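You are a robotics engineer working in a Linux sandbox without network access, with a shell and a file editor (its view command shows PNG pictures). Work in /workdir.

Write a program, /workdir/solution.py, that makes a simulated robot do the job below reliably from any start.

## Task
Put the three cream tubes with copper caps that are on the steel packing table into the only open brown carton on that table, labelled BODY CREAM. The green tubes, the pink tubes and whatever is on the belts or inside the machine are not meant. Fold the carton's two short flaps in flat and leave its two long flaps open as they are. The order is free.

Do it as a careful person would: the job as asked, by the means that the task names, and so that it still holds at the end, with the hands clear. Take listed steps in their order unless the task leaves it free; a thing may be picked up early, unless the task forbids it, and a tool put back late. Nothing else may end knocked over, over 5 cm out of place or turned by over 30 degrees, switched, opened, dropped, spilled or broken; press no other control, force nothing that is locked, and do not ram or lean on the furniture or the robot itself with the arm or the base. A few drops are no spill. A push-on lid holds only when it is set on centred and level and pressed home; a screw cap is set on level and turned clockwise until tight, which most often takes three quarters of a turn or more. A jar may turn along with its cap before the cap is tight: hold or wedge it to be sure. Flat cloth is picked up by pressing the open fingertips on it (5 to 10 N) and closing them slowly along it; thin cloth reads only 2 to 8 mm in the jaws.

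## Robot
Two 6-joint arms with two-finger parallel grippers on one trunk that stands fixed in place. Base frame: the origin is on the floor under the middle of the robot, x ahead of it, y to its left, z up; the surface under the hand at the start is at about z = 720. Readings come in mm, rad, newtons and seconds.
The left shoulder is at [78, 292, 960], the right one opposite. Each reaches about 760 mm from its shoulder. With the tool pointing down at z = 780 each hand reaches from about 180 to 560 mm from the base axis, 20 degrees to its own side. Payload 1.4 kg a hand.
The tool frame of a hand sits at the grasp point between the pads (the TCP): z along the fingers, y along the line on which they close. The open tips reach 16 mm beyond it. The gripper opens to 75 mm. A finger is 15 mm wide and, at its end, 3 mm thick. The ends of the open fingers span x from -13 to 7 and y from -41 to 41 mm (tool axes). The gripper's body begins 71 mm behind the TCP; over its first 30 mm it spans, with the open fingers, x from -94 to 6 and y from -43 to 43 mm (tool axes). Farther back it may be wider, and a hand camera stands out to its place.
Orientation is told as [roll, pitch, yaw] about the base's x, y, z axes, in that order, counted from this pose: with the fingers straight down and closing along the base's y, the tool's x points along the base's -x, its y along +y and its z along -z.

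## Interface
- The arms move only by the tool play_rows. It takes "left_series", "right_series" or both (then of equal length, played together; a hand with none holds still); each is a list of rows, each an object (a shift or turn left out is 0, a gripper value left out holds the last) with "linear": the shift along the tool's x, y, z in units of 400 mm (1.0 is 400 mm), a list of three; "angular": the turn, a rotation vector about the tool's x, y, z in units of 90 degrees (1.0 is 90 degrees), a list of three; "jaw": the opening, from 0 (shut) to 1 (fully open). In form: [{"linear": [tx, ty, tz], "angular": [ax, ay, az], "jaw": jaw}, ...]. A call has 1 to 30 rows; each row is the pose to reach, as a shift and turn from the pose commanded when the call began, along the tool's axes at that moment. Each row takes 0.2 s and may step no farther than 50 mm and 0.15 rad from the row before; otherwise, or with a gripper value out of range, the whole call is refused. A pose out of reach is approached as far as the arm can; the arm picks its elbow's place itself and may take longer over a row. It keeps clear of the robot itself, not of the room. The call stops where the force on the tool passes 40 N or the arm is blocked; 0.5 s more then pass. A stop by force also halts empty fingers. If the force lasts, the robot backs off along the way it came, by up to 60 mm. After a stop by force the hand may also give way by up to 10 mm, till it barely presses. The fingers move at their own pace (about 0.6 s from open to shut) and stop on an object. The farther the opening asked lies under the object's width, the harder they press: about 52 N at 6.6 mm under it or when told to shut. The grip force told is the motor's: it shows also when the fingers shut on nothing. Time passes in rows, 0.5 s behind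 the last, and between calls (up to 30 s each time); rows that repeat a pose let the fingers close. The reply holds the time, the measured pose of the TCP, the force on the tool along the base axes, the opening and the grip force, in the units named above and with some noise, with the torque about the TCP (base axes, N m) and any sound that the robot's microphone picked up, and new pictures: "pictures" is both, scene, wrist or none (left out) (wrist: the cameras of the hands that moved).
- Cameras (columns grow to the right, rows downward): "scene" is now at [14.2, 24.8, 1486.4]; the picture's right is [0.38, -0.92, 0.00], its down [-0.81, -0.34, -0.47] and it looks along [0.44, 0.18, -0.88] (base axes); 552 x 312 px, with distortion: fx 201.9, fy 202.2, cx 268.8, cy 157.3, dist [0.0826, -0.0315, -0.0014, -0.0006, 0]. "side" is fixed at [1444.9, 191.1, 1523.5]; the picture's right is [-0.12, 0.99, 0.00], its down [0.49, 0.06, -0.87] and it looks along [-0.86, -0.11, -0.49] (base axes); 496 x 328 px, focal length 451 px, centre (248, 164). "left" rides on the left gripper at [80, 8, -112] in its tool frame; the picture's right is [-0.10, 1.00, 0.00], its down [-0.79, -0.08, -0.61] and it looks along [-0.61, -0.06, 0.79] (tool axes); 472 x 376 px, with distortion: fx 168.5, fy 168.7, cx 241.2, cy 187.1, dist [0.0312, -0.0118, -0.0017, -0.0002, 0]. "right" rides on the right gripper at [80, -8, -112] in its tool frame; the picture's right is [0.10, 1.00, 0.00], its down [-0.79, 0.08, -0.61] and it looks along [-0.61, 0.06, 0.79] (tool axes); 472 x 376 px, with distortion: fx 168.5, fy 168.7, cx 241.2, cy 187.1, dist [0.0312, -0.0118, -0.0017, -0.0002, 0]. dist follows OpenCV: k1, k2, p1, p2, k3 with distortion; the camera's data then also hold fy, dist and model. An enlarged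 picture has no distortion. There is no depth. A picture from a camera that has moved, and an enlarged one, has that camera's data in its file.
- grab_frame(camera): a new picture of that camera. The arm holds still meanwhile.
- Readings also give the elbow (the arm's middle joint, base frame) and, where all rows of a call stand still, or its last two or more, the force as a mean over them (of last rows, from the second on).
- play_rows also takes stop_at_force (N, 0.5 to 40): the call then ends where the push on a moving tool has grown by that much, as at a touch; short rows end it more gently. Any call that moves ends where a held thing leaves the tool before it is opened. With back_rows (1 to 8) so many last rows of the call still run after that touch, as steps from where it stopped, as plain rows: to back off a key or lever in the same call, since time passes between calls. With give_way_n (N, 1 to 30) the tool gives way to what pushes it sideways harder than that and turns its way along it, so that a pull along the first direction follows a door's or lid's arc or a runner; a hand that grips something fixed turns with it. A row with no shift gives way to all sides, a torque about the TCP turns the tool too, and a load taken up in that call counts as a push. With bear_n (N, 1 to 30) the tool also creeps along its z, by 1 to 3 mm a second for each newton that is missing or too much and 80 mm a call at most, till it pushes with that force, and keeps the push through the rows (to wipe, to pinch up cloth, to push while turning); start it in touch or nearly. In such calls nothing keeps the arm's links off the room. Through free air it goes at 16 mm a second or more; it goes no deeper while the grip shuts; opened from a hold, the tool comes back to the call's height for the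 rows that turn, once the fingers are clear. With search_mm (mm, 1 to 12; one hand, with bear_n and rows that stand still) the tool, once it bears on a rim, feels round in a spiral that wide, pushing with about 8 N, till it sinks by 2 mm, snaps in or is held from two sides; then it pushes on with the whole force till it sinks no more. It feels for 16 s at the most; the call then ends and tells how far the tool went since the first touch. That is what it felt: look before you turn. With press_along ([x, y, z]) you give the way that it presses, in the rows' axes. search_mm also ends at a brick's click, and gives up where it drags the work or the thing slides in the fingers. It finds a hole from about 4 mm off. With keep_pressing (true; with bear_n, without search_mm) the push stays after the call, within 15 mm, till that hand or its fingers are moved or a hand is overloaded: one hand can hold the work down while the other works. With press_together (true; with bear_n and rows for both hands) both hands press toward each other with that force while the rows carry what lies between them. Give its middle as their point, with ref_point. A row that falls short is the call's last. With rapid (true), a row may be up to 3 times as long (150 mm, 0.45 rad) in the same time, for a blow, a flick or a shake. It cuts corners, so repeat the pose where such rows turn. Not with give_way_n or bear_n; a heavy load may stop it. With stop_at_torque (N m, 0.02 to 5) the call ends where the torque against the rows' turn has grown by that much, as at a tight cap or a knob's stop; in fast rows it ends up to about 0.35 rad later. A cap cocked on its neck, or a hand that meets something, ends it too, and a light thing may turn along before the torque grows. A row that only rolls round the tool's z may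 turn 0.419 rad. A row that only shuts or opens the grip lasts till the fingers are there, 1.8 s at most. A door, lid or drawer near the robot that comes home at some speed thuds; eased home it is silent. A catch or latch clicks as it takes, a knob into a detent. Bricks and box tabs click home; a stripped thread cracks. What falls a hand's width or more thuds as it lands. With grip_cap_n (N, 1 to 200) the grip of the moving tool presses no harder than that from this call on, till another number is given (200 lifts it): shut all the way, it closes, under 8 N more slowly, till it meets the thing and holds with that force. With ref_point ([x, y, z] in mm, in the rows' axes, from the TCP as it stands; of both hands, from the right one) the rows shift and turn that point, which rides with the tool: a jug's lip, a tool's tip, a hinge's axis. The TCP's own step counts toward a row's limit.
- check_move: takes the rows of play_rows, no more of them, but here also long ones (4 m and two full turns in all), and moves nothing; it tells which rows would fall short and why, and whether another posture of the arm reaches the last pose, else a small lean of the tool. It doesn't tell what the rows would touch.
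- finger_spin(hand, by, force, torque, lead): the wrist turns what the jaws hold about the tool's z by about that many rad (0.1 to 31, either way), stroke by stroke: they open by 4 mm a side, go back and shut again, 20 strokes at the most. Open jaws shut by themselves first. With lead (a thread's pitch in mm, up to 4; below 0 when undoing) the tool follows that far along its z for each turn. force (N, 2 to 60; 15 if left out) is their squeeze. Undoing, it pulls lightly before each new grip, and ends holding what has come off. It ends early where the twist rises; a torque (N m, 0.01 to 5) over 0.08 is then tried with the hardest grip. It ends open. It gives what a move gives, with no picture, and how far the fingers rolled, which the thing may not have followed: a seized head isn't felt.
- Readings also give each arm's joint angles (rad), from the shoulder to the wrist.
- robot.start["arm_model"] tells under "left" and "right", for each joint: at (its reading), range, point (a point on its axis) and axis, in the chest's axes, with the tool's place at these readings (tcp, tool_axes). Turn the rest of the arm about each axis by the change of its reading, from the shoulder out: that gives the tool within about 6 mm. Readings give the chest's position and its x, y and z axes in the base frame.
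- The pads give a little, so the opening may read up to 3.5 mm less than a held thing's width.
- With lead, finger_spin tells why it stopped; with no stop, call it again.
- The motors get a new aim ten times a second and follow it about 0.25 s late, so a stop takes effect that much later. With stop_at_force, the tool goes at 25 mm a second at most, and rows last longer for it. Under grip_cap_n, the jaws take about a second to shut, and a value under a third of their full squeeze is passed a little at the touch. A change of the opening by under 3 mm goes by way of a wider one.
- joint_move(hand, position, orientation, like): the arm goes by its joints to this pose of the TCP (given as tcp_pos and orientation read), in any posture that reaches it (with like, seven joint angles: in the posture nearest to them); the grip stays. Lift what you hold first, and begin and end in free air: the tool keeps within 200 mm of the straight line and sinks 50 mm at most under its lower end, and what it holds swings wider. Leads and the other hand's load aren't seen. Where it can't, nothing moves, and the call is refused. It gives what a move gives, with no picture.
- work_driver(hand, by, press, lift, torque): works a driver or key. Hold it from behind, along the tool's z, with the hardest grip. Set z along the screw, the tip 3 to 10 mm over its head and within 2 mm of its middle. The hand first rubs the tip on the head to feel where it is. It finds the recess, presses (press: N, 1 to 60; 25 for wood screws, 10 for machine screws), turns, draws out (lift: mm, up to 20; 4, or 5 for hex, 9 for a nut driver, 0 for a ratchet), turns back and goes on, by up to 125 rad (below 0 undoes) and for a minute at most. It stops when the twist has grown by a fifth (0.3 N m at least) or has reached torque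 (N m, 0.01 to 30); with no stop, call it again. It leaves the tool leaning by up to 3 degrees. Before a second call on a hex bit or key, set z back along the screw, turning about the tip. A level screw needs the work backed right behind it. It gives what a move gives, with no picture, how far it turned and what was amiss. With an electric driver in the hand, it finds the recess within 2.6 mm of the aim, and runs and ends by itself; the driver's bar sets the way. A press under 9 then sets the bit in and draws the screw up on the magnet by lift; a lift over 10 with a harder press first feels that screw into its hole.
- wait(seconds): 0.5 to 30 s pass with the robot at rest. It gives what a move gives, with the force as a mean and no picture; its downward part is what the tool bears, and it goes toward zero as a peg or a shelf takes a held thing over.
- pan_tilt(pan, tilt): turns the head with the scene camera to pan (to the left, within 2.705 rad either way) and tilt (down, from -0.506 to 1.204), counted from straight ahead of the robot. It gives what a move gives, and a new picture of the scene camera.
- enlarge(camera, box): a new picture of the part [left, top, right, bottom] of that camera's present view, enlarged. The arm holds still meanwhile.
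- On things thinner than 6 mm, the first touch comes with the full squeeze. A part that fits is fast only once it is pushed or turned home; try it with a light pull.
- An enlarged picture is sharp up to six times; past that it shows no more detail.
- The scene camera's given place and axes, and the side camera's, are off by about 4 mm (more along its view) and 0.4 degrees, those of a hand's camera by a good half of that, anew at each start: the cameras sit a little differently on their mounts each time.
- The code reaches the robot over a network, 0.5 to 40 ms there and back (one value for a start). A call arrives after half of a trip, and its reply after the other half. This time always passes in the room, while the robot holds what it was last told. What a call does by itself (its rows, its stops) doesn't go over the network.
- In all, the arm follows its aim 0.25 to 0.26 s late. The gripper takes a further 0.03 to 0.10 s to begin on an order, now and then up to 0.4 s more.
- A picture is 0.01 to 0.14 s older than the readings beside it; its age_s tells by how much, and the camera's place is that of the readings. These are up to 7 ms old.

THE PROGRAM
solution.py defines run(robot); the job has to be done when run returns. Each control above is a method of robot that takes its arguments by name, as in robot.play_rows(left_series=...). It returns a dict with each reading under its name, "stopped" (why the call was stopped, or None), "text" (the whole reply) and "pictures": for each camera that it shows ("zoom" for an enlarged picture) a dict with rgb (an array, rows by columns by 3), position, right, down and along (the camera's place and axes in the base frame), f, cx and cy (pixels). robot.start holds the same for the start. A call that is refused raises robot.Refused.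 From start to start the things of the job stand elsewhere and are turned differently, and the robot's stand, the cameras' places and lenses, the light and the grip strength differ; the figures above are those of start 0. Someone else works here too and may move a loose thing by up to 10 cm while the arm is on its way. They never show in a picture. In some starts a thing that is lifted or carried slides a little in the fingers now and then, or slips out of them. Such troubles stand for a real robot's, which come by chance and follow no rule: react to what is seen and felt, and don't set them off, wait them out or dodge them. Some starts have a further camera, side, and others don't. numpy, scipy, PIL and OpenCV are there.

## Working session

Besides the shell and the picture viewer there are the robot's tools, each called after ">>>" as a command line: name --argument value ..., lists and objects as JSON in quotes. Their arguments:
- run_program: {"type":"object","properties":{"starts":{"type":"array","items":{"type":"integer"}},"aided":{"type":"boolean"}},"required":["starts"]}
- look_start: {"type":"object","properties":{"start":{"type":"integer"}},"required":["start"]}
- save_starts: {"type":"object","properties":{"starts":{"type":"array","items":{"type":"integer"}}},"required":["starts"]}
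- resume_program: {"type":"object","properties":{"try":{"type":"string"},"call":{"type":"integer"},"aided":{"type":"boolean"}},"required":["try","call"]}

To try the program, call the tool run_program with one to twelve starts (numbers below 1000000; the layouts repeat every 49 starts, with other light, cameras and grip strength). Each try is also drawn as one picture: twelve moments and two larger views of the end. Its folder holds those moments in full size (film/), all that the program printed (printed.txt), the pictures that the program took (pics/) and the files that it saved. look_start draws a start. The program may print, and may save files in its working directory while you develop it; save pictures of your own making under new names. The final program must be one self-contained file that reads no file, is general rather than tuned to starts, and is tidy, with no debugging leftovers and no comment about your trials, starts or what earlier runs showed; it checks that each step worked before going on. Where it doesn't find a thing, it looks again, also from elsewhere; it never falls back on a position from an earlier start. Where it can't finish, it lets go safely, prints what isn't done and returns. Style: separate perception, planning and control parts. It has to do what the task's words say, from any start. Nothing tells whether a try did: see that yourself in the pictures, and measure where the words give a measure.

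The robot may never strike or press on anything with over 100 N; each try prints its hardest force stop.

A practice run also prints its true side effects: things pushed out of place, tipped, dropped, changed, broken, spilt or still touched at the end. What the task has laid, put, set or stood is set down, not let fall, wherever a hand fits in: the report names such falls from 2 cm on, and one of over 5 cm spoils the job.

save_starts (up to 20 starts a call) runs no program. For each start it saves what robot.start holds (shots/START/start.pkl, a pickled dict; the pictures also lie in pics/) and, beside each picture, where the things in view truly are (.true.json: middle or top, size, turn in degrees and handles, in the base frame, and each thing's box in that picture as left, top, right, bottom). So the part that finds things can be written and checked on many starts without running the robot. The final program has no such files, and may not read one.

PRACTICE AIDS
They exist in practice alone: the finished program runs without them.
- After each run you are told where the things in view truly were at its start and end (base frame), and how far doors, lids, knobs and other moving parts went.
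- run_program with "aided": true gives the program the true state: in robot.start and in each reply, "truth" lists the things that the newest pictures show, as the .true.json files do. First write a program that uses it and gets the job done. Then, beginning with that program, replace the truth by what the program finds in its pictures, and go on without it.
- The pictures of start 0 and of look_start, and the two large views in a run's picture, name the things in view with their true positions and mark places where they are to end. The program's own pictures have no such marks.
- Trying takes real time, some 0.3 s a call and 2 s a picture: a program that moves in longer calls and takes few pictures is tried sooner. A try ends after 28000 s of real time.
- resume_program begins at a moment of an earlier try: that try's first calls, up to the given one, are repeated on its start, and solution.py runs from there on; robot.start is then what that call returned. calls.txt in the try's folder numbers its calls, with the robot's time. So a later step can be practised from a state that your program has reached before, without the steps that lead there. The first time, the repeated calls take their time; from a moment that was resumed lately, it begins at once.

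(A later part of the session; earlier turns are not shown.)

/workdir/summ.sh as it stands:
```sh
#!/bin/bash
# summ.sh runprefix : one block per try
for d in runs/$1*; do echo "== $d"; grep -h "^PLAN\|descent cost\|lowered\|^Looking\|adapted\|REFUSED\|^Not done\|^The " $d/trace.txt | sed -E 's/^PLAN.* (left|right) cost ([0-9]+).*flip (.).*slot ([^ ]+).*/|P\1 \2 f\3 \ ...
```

View /workdir/runs/028_start306/film.png

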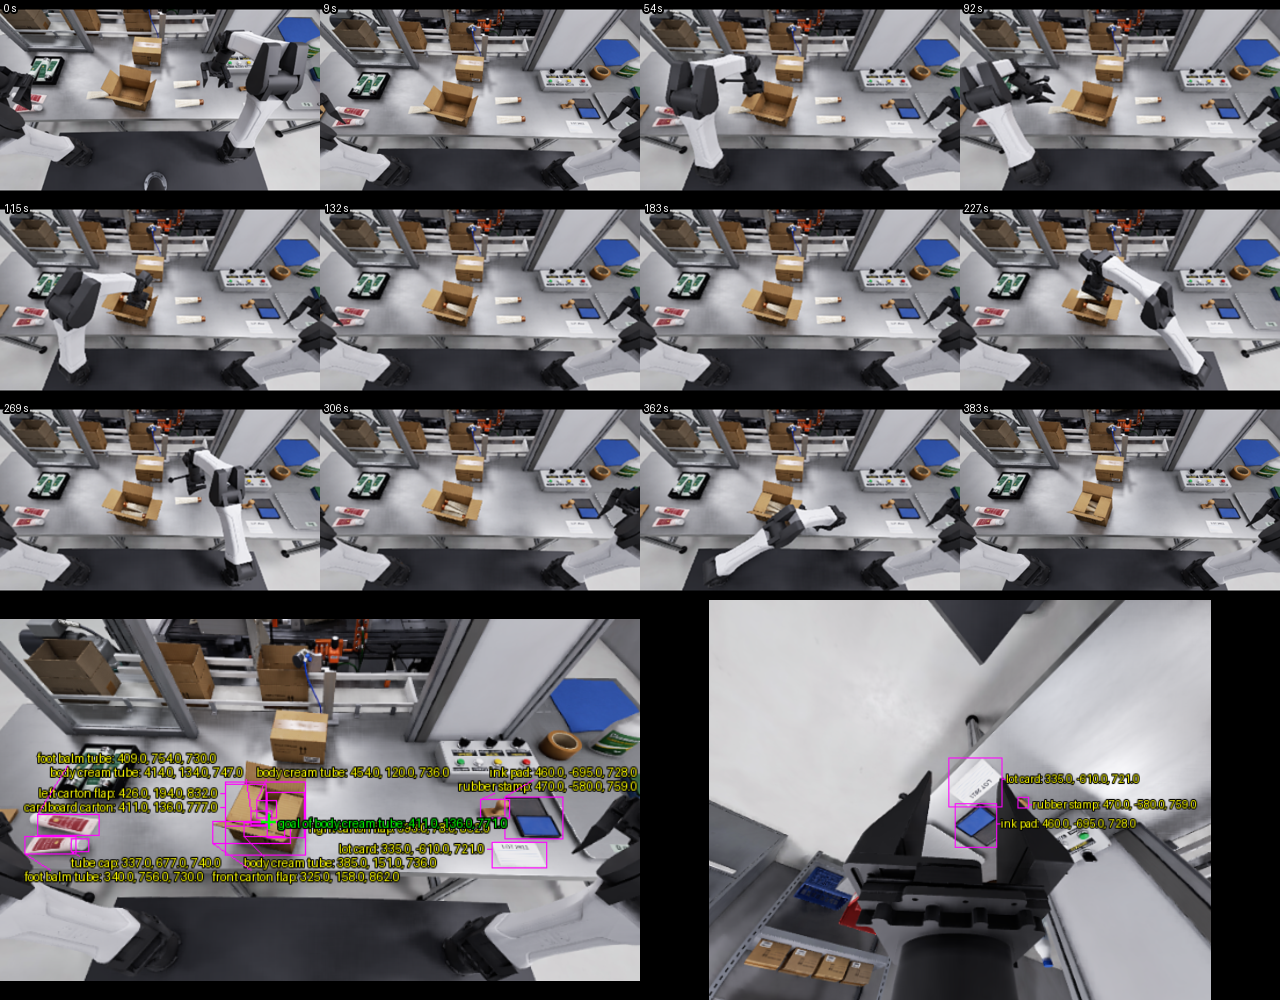

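```bash
cd /workdir && ./summ.sh 028 && cat src/30_planning.py
```

```text
== runs/028_start295
|Pright 8 fF 34/0/1 d6 d7 d8 z743. |Pleft 33 fT -34/0/0 |Pleft 31 fT -34/0/0 |Pleft 9 fF -34/0/1 |S0 |Pleft 9 fF -34/0/1 d9 d8 d8 z767.8 |Pright 11 fF 0/30/0 d9 d7 d7 z781.1 |S3 |S10 
== runs/028_start299
|Pright 9 fF 34/0/1 d11 d8 d8 z741.7 |Pleft 37 fF -34/0/0 |Pleft 32 fF -34/0/0 |Pleft 39 fF -34/0/0 d34 d33 d34 z762.6 |Pright 19 fF 34/34/1 d17 d18 d18 z775.8 |S3 |S3 
== runs/028_start306
|Pleft 79 fT 34/0/0 |Pleft 6 fF -34/0/0 |Pright 24 fF -34/0/1 |S0 |Pleft 7 fF -34/0/0 d5 d5 d5 z743.1 |Pleft 77 fT 34/0/1 |Pright 45 fF 34/0/1 |S0 |Pright 44 fF 34/0/1 d34 d33 d33 z753.7 |Pright 15 fT 0/33/0 d7 d7 d7 z778.6 |S9 |S11 
== runs/028_start307
|Pleft 25 fT -34/0/0 d10 d10 d11 z742.8 |Pleft 48 fT 34/0/0 |Pleft 33 fT 34/0/1 |Pleft 29 fT 34/0/0 |S0 |Pleft 29 fT 34/0/0 d17 d17 d18 z744.7 |Pright 14 fF 0/20/1 d11 d10 d11 z767.4 |S2 |S13 
== runs/028_start308
|Pright 24 fT 34/0/1 d7 Looking again: the carton may have been moved d20 d29 d12 d8 d8 d9 d9 z741.5 |Pright 38 fF -34/0/1 |Pleft 9 fF -34/0/1 |Pleft 5 fF -34/0/1 |S0 |Pleft 5 fF -34/0/1 d3 d3 d4 z741.9 |Pright 0 fF 0/19/0 d2 d2 d1 z773.6 |S3 |S12 
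== runs/028_start309
|Pleft 28 fT 34/0/0 d22 d19 d19 z741.5 |Pleft 224 fT -34/0/0 |Pleft 69 fT -34/0/0 |Pleft 34 fT -34/0/0 |S0 |Pleft 35 fT -34/0/0 |Pleft 35 fT -34/0/0 d18 d14 d14 z751.9 |Pright 16 fF 0/20/1 d42 d8 d8 z778.3 |S9 |S14 
== runs/028_start310
|Pleft 27 fT 34/0/1 d8 d10 d10 z747.2 |Pleft 259 fT -34/0/1 |Pright 97 fF -34/0/0 |Pleft 150 fT -34/0/0 |S1 |Pright 85 fF -34/0/0 |Pright 85 fF -34/0/0 d75 d78 d87 z782.3 |Pright 192 fF -34/0/0 |Pright 193 fF -34/0/0 d185 d188 d197 z783.2 |S2 |S13 
== runs/028_start311
|Pright 6 fF 34/0/0 d8 d9 d9 z745.9 |Pright 47 fF -34/0/0 |Pleft 24 fT -34/0/0 |Pleft 18 fT -34/0/0 |S0 |Pleft 19 fT -34/0/0 d7 d7 d7 z743.6 |Pright 7 fF 34/21/1 d3 d3 d3 z771.1 |S12 |S18 
== runs/028_start312
|Pright 24 fT -34/0/0 d10 d14 d15 z742.9 |Pleft 22 fF 34/0/1 d29 d30 d29 z773.9 |Pright 13 fF -34/20/1 d9 d10 d10 z766.9 |S2 |S3 
== runs/028_start313
|Pright 10 fF 34/0/0 d13 d11 d11 z741.2 |Pleft 121 fF -34/0/1 |Pleft 24 fT -34/0/0 |Pleft 10 fF -34/0/1 |S0 |Pleft 10 fF -34/0/1 d6 d6 d6 z745. |Pright 21 fT 34/21/1 d43 d39 d44 z783.4 |S12 Looking again: the carton may have been moved |S130 
== runs/028_start314
|Pright 8 fF 34/0/1 d7 d7 d7 z744.5 |Pright 30 fF -34/0/1 |Pleft 5 fF -34/0/1 |Pleft 4 fF -34/0/1 |S0 |Pleft 4 fF -34/0/1 d4 d4 d4 z742.9 |Pright 3 fF 0/26/1 d3 d3 d3 z771.2 |S18 |S27 
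== runs/028_start315
|Pright 27 fT 34/0/1 d9 d10 d10 z744.9 |Pleft 49 fT -34/0/0 |Pleft 11 fF -34/0/1 |Pleft 8 fF -34/0/1 |S0 |Pleft 9 fF -34/0/1 d8 d10 d9 z745.4 |Pright 5 fF 34/21/0 d4 d4 d4 z768.7 |S4 |S12 
# ======================================================================================
# Planning: reach, clearance and the paths for picking, placing and folding
# ======================================================================================

class Kinematics:
    """Closed-form kinematics of one arm: a yaw, three parallel pitch joints and a two-axis wrist."""

    STRETCH_MARGIN, JOINT_MARGIN = 10.0, 0.07
    KNUCKLE = np.array([(94, 30, 0), (94, 21, 21), (94, 21, -21), (94, 0, 30), (94, 0, -30), (65, 30, 0)], float)

    def __init__(self, model, chest):
        used = [i for i, (low, high) in enumerate(model["range"]) if high > low]
        point, axis = np.array(model["point"])[used] + chest, unit(np.array(model["axis"])[used])
        self.low, self.high = np.array(model["range"])[used].T
        tool = Pose(np.array(model["tcp"]) + chest, np.array(model["tool_axes"]).T)
        wrist = point[5] + axis[5] * dot(point[4] - point[5], axis[5])
        self.wrist = tool.inward(wrist[None])[0]
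        self.base = vector(point[0, 0], point[0, 1], point[1, 2])
        out = unit((wrist - self.base) * [1, 1, 0])
        side = np.cross(UP, out)
        chain = np.vstack([point[1:4], wrist]) - self.base
        self.shoulder = chain[0] @ out
        self.upper, self.fore, self.link = np.hypot(np.diff(chain @ out), np.diff(chain[:, 2]))
        knuckle = np.cross(tool.R[:, 2], side)
        self.sign = np.sign(dot(axis, np.array([UP, -side, -side, -side, knuckle, tool.R[:, 2]])))
        self.zero = np.array(model["at"])[used] - self.sign * self._solve(tool)[0]

    def covers(self, point):
        return np.linalg.norm((point - self.base)[:2]) < 740

    def _solve(self, tool):
        wrist = tool.p + tool.R @ self.wrist - self.base
        azimuth = np.arctan2(wrist[..., 1], wrist[..., 0])
        out = vector(np.cos(azimuth), np.sin(azimuth), 0)
        side, along = np.cross(UP, out), tool.R[..., 2]
        link = np.arctan2(dot(along, out), -along[..., 2]) - np.pi / 2
        r = dot(wrist, out) - self.shoulder - self.link * np.cos(link)
        z = wrist[..., 2] - self.link * np.sin(link)
        span = np.hypot(r, z)
        bend = np.arccos(np.clip((span ** 2 - self.upper ** 2 - self.fore ** 2) / (2 * self.upper * self.fore), -1, 1))
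        upper = np.arctan2(z, r) + np.arctan2(self.fore * np.sin(bend), self.upper + self.fore * np.cos(bend))
        knuckle = unit(np.cross(along, side))
        roll = np.arctan2(dot(tool.R[..., 1], knuckle), -dot(tool.R[..., 0], knuckle))
        swing = np.arcsin(np.clip(dot(along, side), -1, 1))
        return np.stack([azimuth, upper, -bend, link - upper + bend, swing, roll], axis=-1), span, knuckle

    def joints(self, tool):
        middle = (self.low + self.high) / 2
        return middle + wrap(self.zero + self.sign * self._solve(tool)[0] - middle)

    def tool(self, joints):
        azimuth, upper, bend, link, swing, roll = np.moveaxis((joints - self.zero) * self.sign, -1, 0)
        pitch = np.cumsum([upper, bend, link], axis=0)
        lengths = np.array([self.upper, self.fore, self.link])
        r, z = self.shoulder + np.tensordot(lengths, np.cos(pitch), 1), np.tensordot(lengths, np.sin(pitch), 1)
        R = about("z", azimuth) @ about("y", -pitch[2] - np.pi / 2) @ about("x", swing) @ TOOL_DOWN @ about("z", roll)
        return Pose(self.base + vector(r * np.cos(azimuth), r * np.sin(azimuth), z) - R @ self.wrist, R)

    def shortfall(self, tool, spare=0.0):
        """By how much (mm) each pose overstretches the arm or passes a joint's end."""
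        joints, room = self.joints(tool), self.JOINT_MARGIN
        stretch = self._solve(tool)[1] + self.STRETCH_MARGIN + spare - (self.upper + self.fore)
        ends = 2 * LEVER * np.maximum(self.low + room - joints, joints - self.high + room)
        return excess(np.concatenate([stretch[..., None], ends], axis=-1))

    def knuckle_points(self, tool):
        """The lower rim of the motor that stands out from the wrist, away from the shoulder."""
        knuckle, along = self._solve(tool)[2], tool.R[..., 2]
        frame = Pose(tool.p + tool.R @ self.wrist, np.stack([knuckle, along, np.cross(knuckle, along)], axis=-1))
        return frame.outward(self.KNUCKLE)


@dataclass
class Slot:
    """A tube's place in the carton: so far beside its middle and above its floor, with the cap toward this end."""

    lane: float
    lift: float
    cap_end: int
    confirmed: bool = False  # whether a tube was let go of there and then seen in the carton


@dataclass
class Scene:
    """What is known of the table: the carton, the tubes that are still out and the slots of the packed ones."""

    carton: Carton
    loose: list
    packed: list

    def slot(self, lane, cap_end):
        """The slot in a lane, on top of what lies there. Tubes nest better with their caps at opposite ends."""
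        lifts = [0.0]
        for other in self.packed:
            wide, high = (37.0, 37.0) if other.cap_end == cap_end else (48.0, 21.0)
            if abs(lane - other.lane) < wide:
                lifts.append(other.lift + high * np.sqrt(1 - ((lane - other.lane) / wide) ** 2))
        return Slot(lane, max(lifts), cap_end)

    def slot_under(self, tube):
        local = self.carton.pose.inverse() @ tube
        return self.slot(local.p[1], int(local.R[0, 0] < 0))

    def gap_under(self, tube):
        """How far a tube's lowest point is above the carton's floor or contents; endless if it is not over them."""
        pile = max([10.0] + [slot.lift + 2 * Tube.RADIUS for slot in self.packed])
        inside = self.carton.holds(tube.p[None], -10)[0]
        return tube.outward(Tube.surface())[:, 2].min() - Carton.FLOOR_Z - pile if inside else np.inf

    def free_slots(self):
        """The lowest slots. The first two tubes go along the walls, to leave room."""
        lanes = (-34.0, 34.0) if len(self.packed) < 2 else (-34.0, 0.0, 34.0)
        slots = [self.slot(lane, cap_end) for lane in lanes for cap_end in (0, 1)]
        return [slot for slot in slots if slot.lift < min(other.lift for other in slots) + 18]


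@dataclass
class Grasp:
    """A way to take a tube: where along it, with the camera toward its cap or flipped, and how tilted."""

    flipped: bool
    place: float
    pitch: float
    tilt: float

    PAD = np.array([-2.0, 0.0, 4.0])  # where the tube's axis passes between the fingers
    OPENING, RELEASE = 60.0, 53.0

    def tool(self, tube):
        R = (about("z", tube.heading()) @ about("x", self.tilt) @ about("y", self.pitch)
             @ about("z", np.pi * self.flipped) @ np.diag([1.0, -1.0, -1.0]))
        return Pose(tube.p + np.multiply.outer(self.place, tube.R[:, 0]) - R @ self.PAD, R)


@dataclass
class Transfer:
    """A plan for one tube: how to take it, where to lay it, and how it is shifted and turned on its way down."""

    cost: float
    tube: Pose
    grasp: Grasp
    slot: Slot
    steps: np.ndarray


@dataclass
class Swing:
    """A plan to push one flap: the hand's orientation at some of its angles, and the place along its edge."""

    cost: float
    side: int
    way: int
    angles: np.ndarray
    orientations: np.ndarray
    offset: float

    def orientation(self, angle):
        index = np.interp(self.way * angle, self.way * self.angles, np.arange(len(self.angles)))
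        low = min(int(index), len(self.angles) - 2)
        turn = turn_of(self.orientations[low + 1] @ self.orientations[low].T)
        return rotation((index - low) * turn) @ self.orientations[low]


class Planner:
    """Plans for one arm. Poses are true ones; bias tells how far they lie from the arm's readings."""

    SAFE_Z = 915.0  # above flaps and everything else that stands on the table
    ENTRY_HEIGHT, HOVER_HEIGHT = 125.0, 195.0
    DECK_FRONT, DECK_TOP, FOOT_RADIUS = 174.0, 886.0, 90.0
    BACK_OFF = (0.0, 38.0, 95.0)
    TUBE_SURFACE = Tube.surface()

    def __init__(self, kinematics, bias, scene):
        self.kinematics, self.bias, self.scene, self.carton = kinematics, bias, scene, scene.carton

    # ---- terms that all plans share

    def _reach(self, tool, spare=0.0):
        return 3 * self.kinematics.shortfall(tool.moved(-self.bias), spare)

    def _hand(self, tool, opening):
        return np.concatenate([tool.outward(Hand.outline(opening)), self.kinematics.knuckle_points(tool)], axis=-2)

    def _crowding(self, points, gap, sides=range(4)):
        """How far the points come within gap of the carton, or too near the robot's deck and the arm's foot."""
        deck = np.minimum(self.DECK_FRONT - points[..., 0], self.DECK_TOP - points[..., 2])
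        foot = self.FOOT_RADIUS - np.linalg.norm((points - self.kinematics.base)[..., :2], axis=-1)
        return flat(4 * excess(np.maximum(deck, foot)),
                    *(excess(gap - self.carton.side_distance(side, points)) for side in sides if self.carton))

    def _other_tubes(self, points, gap, tube=None):
        others = [other for other in self.scene.loose if tube is None or np.linalg.norm(other.p - tube.p) > 20]
        return flat(points[..., :0], *(excess(gap - Tube.distance(other, points)) for other in others))

    # ---- travel

    def route(self, start, goal, opening, hold=None):
        """Poses from start to goal that keep above the things on the table."""
        ends = Pose.stack([start, goal]).moved(-self.bias)
        first, last = self.kinematics.joints(ends)
        share = np.array([0.03, 0.25, 0.5, 0.75, 0.97])[:, None]
        guess = self.kinematics.tool(first + share * (last - first)).moved(self.bias)

        def outline(tool):
            hand = self._hand(tool, opening)
            return hand if hold is None else np.concatenate([hand, (tool @ hold).outward(self.TUBE_SURFACE)], -2)

        guess = guess.shifted(np.outer(excess(self.SAFE_Z - outline(guess)[..., 2].min(-1)), UP))

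        def residuals(x):
            keys = guess.moved(x.reshape(len(x), -1, 6))
            chain = Pose.stack([start] + [keys[:, i] for i in range(len(guess))] + [goal], axis=1)
            between = chain[:, :-1].toward(chain[:, 1:], 0.5)
            return flat(self._reach(keys), self._reach(between), 0.05 * x,
                        0.4 * self._crowding(outline(keys), 22), 0.4 * self._crowding(outline(between), 18),
                        0.5 * excess(self.SAFE_Z - 45 - outline(keys[:, 1:-1])[..., 2].min(-1)))

        keys = guess.moved(minimise(residuals, np.zeros(6 * len(guess)), 15)[0].reshape(-1, 6))
        return [keys[i] for i in range(len(keys))] + [goal]

    def lookout(self, point):
        """A pose in free air from which the hand's camera sees a point on the table clear of the fingers."""
        way = point - self.kinematics.base
        guess = Pose(vector(point[0], point[1], self.SAFE_Z + 60), about("z", np.arctan2(way[1], way[0])) @ TOOL_DOWN)

        def residuals(x):
            tool = guess.moved(x)
            sight = tool.inward(point[None])[:, 0] - Hand.CAMERA
            return flat(self._reach(tool), excess(self.SAFE_Z - self._hand(tool, Hand.FULL_OPENING)[..., 2]), 0.1 * x,
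                        0.5 * (sight[:, :2] - np.outer(sight[:, 2], [-0.25, 0.0])))

        return guess.moved(minimise(residuals, np.zeros(6))[0])

    # ---- picking

    def _approach_guess(self, tool):
        """The grasp and the two poses before it, from which the camera looks at the tube."""
        back = unit(UP - tool.R[..., 2])
        return Pose.stack([tool.shifted(distance * back) for distance in self.BACK_OFF], axis=tool.p.ndim - 1)

    def _grasp_terms(self, tube, flipped, x):
        tool = Grasp(flipped, x[:, 0], x[:, 1] / LEVER, x[:, 2] / LEVER).tool(tube)
        approach = self._approach_guess(tool)[:, :2]
        hand = self._hand(approach, Grasp.OPENING)
        return tool, flat(self._reach(approach), self._crowding(hand, 14), self._other_tubes(hand, 4, tube),
                          0.5 * excess(TABLE_Z - 2 - hand[..., 2]), 0.08 * (x[:, 0] - 30), excess(x[:, 0] - 42),
                          excess(-15 - x[:, 0]), 0.05 * x[:, 1], 0.08 * x[:, 2], excess(np.abs(x[:, 2]) - 50))

    def approach(self, tube, grasp):
        """Tool poses for the far look, the near look and the grasp."""
        guess = self._approach_guess(grasp.tool(tube))

        def poses(x):
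            return guess.moved(np.concatenate([np.zeros((len(x), 6)), x], axis=1).reshape(len(x), 3, 6))

        def residuals(x):
            keys = poses(x)[:, 1:]
            hand = self._hand(keys, Grasp.OPENING)
            lifted = (keys @ (guess[0].inverse() @ tube)).outward(self.TUBE_SURFACE)
            return flat(self._reach(keys), self._crowding(hand, 18), 0.5 * self._crowding(lifted, 12),
                        x * np.repeat([0.6, 0.2, 0.15, 0.1], 3))

        keys = poses(minimise(residuals, np.zeros(12), 15)[0][None])[0]
        return keys[2], keys[1], keys[0]

    # ---- placing

    def _descent_guess(self, slot, heights):
        rest = self.carton.pose @ Tube.lying(0.0, slot.lane, np.pi * slot.cap_end, Carton.FLOOR)
        return rest.shifted(np.outer([slot.lift, *heights], UP))

    def _pile_cost(self, tube):
        """Grows with the height at which a tube laid here would meet those that are packed."""
        return (0.2 * (self.scene.slot_under(tube).lift - min(slot.lift for slot in self.scene.free_slots()))) ** 2

    def _descent_terms(self, guess, hold, x):
        """Terms for the tube's poses from its place on the carton's floor upward."""
        x = x.reshape(len(x), -1, 6)
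        keys = guess.moved(x)
        along = np.r_[np.linspace(0, 1, 8), 1.33, 1.67, 2.0]
        along = along[along <= len(guess) - 1]
        low = np.minimum(along.astype(int), len(guess) - 2)
        chain = keys[:, low].toward(keys[:, low + 1], along - low)
        tool = chain @ hold.inverse()
        hand, tube = self._hand(tool, Grasp.RELEASE), chain.outward(self.TUBE_SURFACE)
        gap = np.interp(tube[..., 2], [Carton.RIM_Z, Carton.RIM_Z + 40], [7, 16])
        pile, drop, sideways = guess.p[0, 2] - Tube.REST_HEIGHT, x[:, 0, 2], x[:, 0, :3] @ self.carton.pose.R[:, 1]
        off_middle = np.abs(self.carton.pose.inward(keys.p)[..., :2])
        return flat(self._reach(tool), 0.7 * self._crowding(hand, 9), 0.45 * self._crowding(tube, gap),
                    excess(pile - tube[:, 0, :, 2]), excess(Carton.FLOOR_Z - hand[:, 0, :, 2]),
                    0.25 * drop, 0.6 * excess(drop - 10), 0.5 * x[:, 1:, 2], 0.15 * sideways,
                    0.03 * x[:, :, 3:], 0.04 * np.diff(x, axis=1), 2 * excess(off_middle - [30, 55]))

    def _transfer(self, tube, slot, flipped, pitch):
        """Chooses the grasp together with the way into the carton that it leaves."""
        guess = self._descent_guess(slot, [self.ENTRY_HEIGHT])

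        def residuals(x):
            tool, terms = self._grasp_terms(tube, flipped, x[:, :3])
            hold = Pose.stack([tool.inverse() @ tube], axis=1)
            return flat(terms, self._descent_terms(guess, hold, x[:, 3:]))

        x, cost = minimise(residuals, np.r_[5.0 if flipped else 35.0, LEVER * pitch, np.zeros(13)])
        grasp = Grasp(flipped, x[0], x[1] / LEVER, x[2] / LEVER)
        return Transfer(cost + self._pile_cost(guess[0].moved(x[3:9])), tube, grasp, slot, x[3:].reshape(2, 6))

    def transfer(self, tube):
        """The cheapest way found to bring a tube into the carton."""
        plans = [self._transfer(tube, slot, flipped, 0.0)
                 for slot in self.scene.free_slots() for flipped in (False, True)]
        plans.sort(key=lambda plan: plan.cost)
        if plans[0].cost > 25:
            plans += [self._transfer(tube, plan.slot, plan.grasp.flipped, pitch)
                      for plan in plans[:3] for pitch in (-0.35, 0.35)]
        return min(plans, key=lambda plan: plan.cost)

    def descent(self, hold, slot, steps):
        """Cost and tool poses for a held tube: above the flaps, just above the rim, and set down.

        It begins with the planned steps, and tries the tube level and pitched if they no longer fit."""
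        guess, tries = self._descent_guess(slot, [self.ENTRY_HEIGHT, self.HOVER_HEIGHT]), []
        pitched = np.r_[0, 0, 15, 25 * self.carton.pose.R[:, 1]]
        for start in (steps[[0, 1, 1]], np.zeros(6), pitched, pitched * [1, 1, 1, -1, -1, -1]):
            start = np.broadcast_to(start, (3, 6)).ravel()
            x, cost = minimise(lambda x: self._descent_terms(guess, hold, x), start, 60)
            tries.append((cost + self._pile_cost(guess[0].moved(x[:6])), guess.moved(x.reshape(3, 6)) @ hold.inverse()))
            if cost < 40:
                break
        cost, tool = min(tries, key=lambda pair: pair[0])
        return cost, tool[2], tool[1], tool[0]

    def set_down(self, hold, origin):
        """Tool poses high over and on a free spot of the table, near where the held tube came from."""
        def poses(x):
            tube = Tube.lying(origin.p[0] + x[:, 0], origin.p[1] + x[:, 1], origin.heading() + x[:, 2] / LEVER)
            return Pose.stack([tube.shifted(height * UP) for height in (100.0, 0.0)], axis=1)

        def residuals(x):
            tool = poses(x) @ hold.inverse()
            points = np.concatenate([self._hand(tool, Grasp.RELEASE), poses(x).outward(self.TUBE_SURFACE)], axis=-2)
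            return flat(self._reach(tool), self._crowding(points, 25), self._other_tubes(points, 25), 0.2 * x)

        tool = poses(minimise(residuals, np.zeros(3))[0][None])[0] @ hold.inverse()
        return tool[0], tool[1]

    # ---- flaps

    FINGER_EDGES = np.array([[0, 0.2, -1], [0, -0.2, -1], [-0.95, 0.2, -1], [-0.95, -0.2, -1]])
    FINGERTIP = np.array([[x, y, 16.0] for x in (-4, 8) for y in (-3, 3)])

    def flap_contact(self, side, way, angle, R, offset):
        """The tool pose in which the shut fingers push a flap that stands at this angle.

        way is +1 to fold it in and -1 to open it. The fingertip lies on the flap's face where it can; else
        the finger's flank lies across the free edge. Also returns the angle by which the tip then stands
        off the face, and the direction that leads out of the contact."""
        frame = self.carton.flap_frame(side, angle)
        face, hinge, edge = way * frame.R[..., 0], frame.R[..., 1], frame.R[..., 2]
        flanks = self.FINGER_EDGES @ np.swapaxes(R, -1, -2)
        stand_off = excess(np.arctan2(-dot(flanks, face[..., None, :]), dot(flanks, edge[..., None, :])).max(-1))
        sine, cosine = np.sin(stand_off)[..., None], np.cos(stand_off)[..., None]
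        overlap = 16 + 12 * sine ** 2
        touch = (frame.p + np.asarray(offset)[..., None] * hinge + (Carton.FLAP - overlap * cosine) * edge
                 + (Carton.BOARD / 2 + overlap * sine) * face)
        normal = cosine * face + sine * edge
        corners = (self.FINGERTIP - Hand.TIP) @ np.swapaxes(R, -1, -2)
        middle = touch - dot(corners, normal[..., None, :]).min(-1)[..., None] * normal
        return Pose(middle - R @ Hand.TIP, R), stand_off, normal

    @staticmethod
    def _lead_in(contact, normal):
        """The poses before a first contact: fingers drawn back, then beside the flap."""
        beside = contact.shifted(14 * normal)
        return beside.shifted(-40 * contact.R[..., 2]), beside

    def _swing(self, side, way, angles, guess, offset, stiffness):
        """Improves on the guessed orientations of the hand; stiffness holds the first of them near its guess."""
        frames = self.carton.flap_frame(side, angles)
        others = [other for other in range(4) if other != side]

        def orientations(x):
            return rotation(x[:, 1:].reshape(len(x), -1, 3) / LEVER) @ guess

        def residuals(x):
            R = orientations(x)
            tool, stand_off, normal = self.flap_contact(side, way, angles, R, x[:, :1])
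            poses = Pose.stack([*self._lead_in(tool[:, 0], normal[:, 0]), *(tool[:, i] for i in range(len(angles))),
                                tool[:, -1].shifted(30 * normal[:, -1])], axis=1)
            hand = self._hand(poses, 0.0)
            far = np.linalg.norm(hand - poses.p[..., None, :], axis=-1) > 40
            on_flap = np.abs(frames.inward(hand[:, 2:-1]) - [0, 0, Carton.FLAP / 2])
            plate = np.linalg.norm(excess(on_flap - [0, Carton.HALF_FLAP[side], Carton.FLAP / 2]), axis=-1)
            wall = self.carton.side_distance(side, hand, np.pi)
            return flat(0.6 * self._reach(poses), 0.12 * self._reach(tool[:, -1], 16.0),
                        0.6 * self._crowding(hand, 18, others), self._other_tubes(hand, 15),
                        0.6 * excess(12 - plate) * far[:, 2:-1], 0.6 * excess(12 - wall), 3 * stand_off,
                        15 * excess(stand_off - np.radians(45)), 0.05 * x[:, 0], excess(np.abs(x[:, 0]) - 38),
                        7 * np.diff(R, axis=1), 0.01 * x[:, 1:], stiffness * x[:, 1:4], 5 * R[:, -1, :2, 2])

        x, cost = minimise(residuals, np.r_[offset, np.zeros(3 * len(angles))])
        return Swing(cost, side, way, angles, orientations(x[None])[0], x[0])

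    def _swing_angles(self, side, target):
        now = self.carton.flaps[side]
        return np.linspace(now, target, int(abs(target - now) / np.radians(25)) + 2)

    def swing(self, side, target):
        """The cheapest way found to push a flap to the target angle."""
        angles = self._swing_angles(side, target)
        to_edge = self.carton.flap_frame(side, angles[0]).outward(Carton.FLAP * UP[None])[0] - self.kinematics.base
        azimuth, lean = np.arctan2(to_edge[1], to_edge[0]), np.interp(np.hypot(*to_edge[:2]), [400, 660], [0.1, 0.7])
        guesses = about("z", azimuth) @ about("y", -lean) @ about("z", np.array([-1.4, 0.0, 1.4])) @ TOOL_DOWN
        return min((self._swing(side, 1 if target > angles[0] else -1, angles, guess, 0.0, 0.0) for guess in guesses),
                   key=lambda plan: plan.cost)

    def adapt_swing(self, swing):
        """The same swing for the present bias of the hand and angle of the flap."""
        angles = self._swing_angles(swing.side, swing.angles[-1])
        guess = np.array([swing.orientation(angle) for angle in angles])
        return self._swing(swing.side, swing.way, angles, guess, swing.offset, 0.1)

    def swing_contact(self, swing, angle):
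        """The tool pose of a planned swing at any flap angle, and the direction out of the contact."""
        tool, _, normal = self.flap_contact(swing.side, swing.way, angle, swing.orientation(angle), swing.offset)
        return tool, normal

    def swing_path(self, swing, first, last):
        angles = np.linspace(first, last, int(abs(last - first) / 0.14) + 2)
        return [self.swing_contact(swing, angle)[0] for angle in angles]

    def swing_lead_in(self, swing):
        return self._lead_in(*self.swing_contact(swing, self.carton.flaps[swing.side]))


def plan_transfer(arms, scene):
    """The easiest transfer, with its arm. Hard ones come last, when the hand need not go so deep."""
    return min(((arm.planner(scene).transfer(tube), arm) for tube in scene.loose for arm in arms
                if arm.kinematics.covers(tube.p)), key=lambda pair: pair[0].cost)


def plan_swing(arms, scene, side, target):
    return min(((arm.planner(scene).swing(side, target), arm) for arm in arms), key=lambda pair: pair[0].cost)
```

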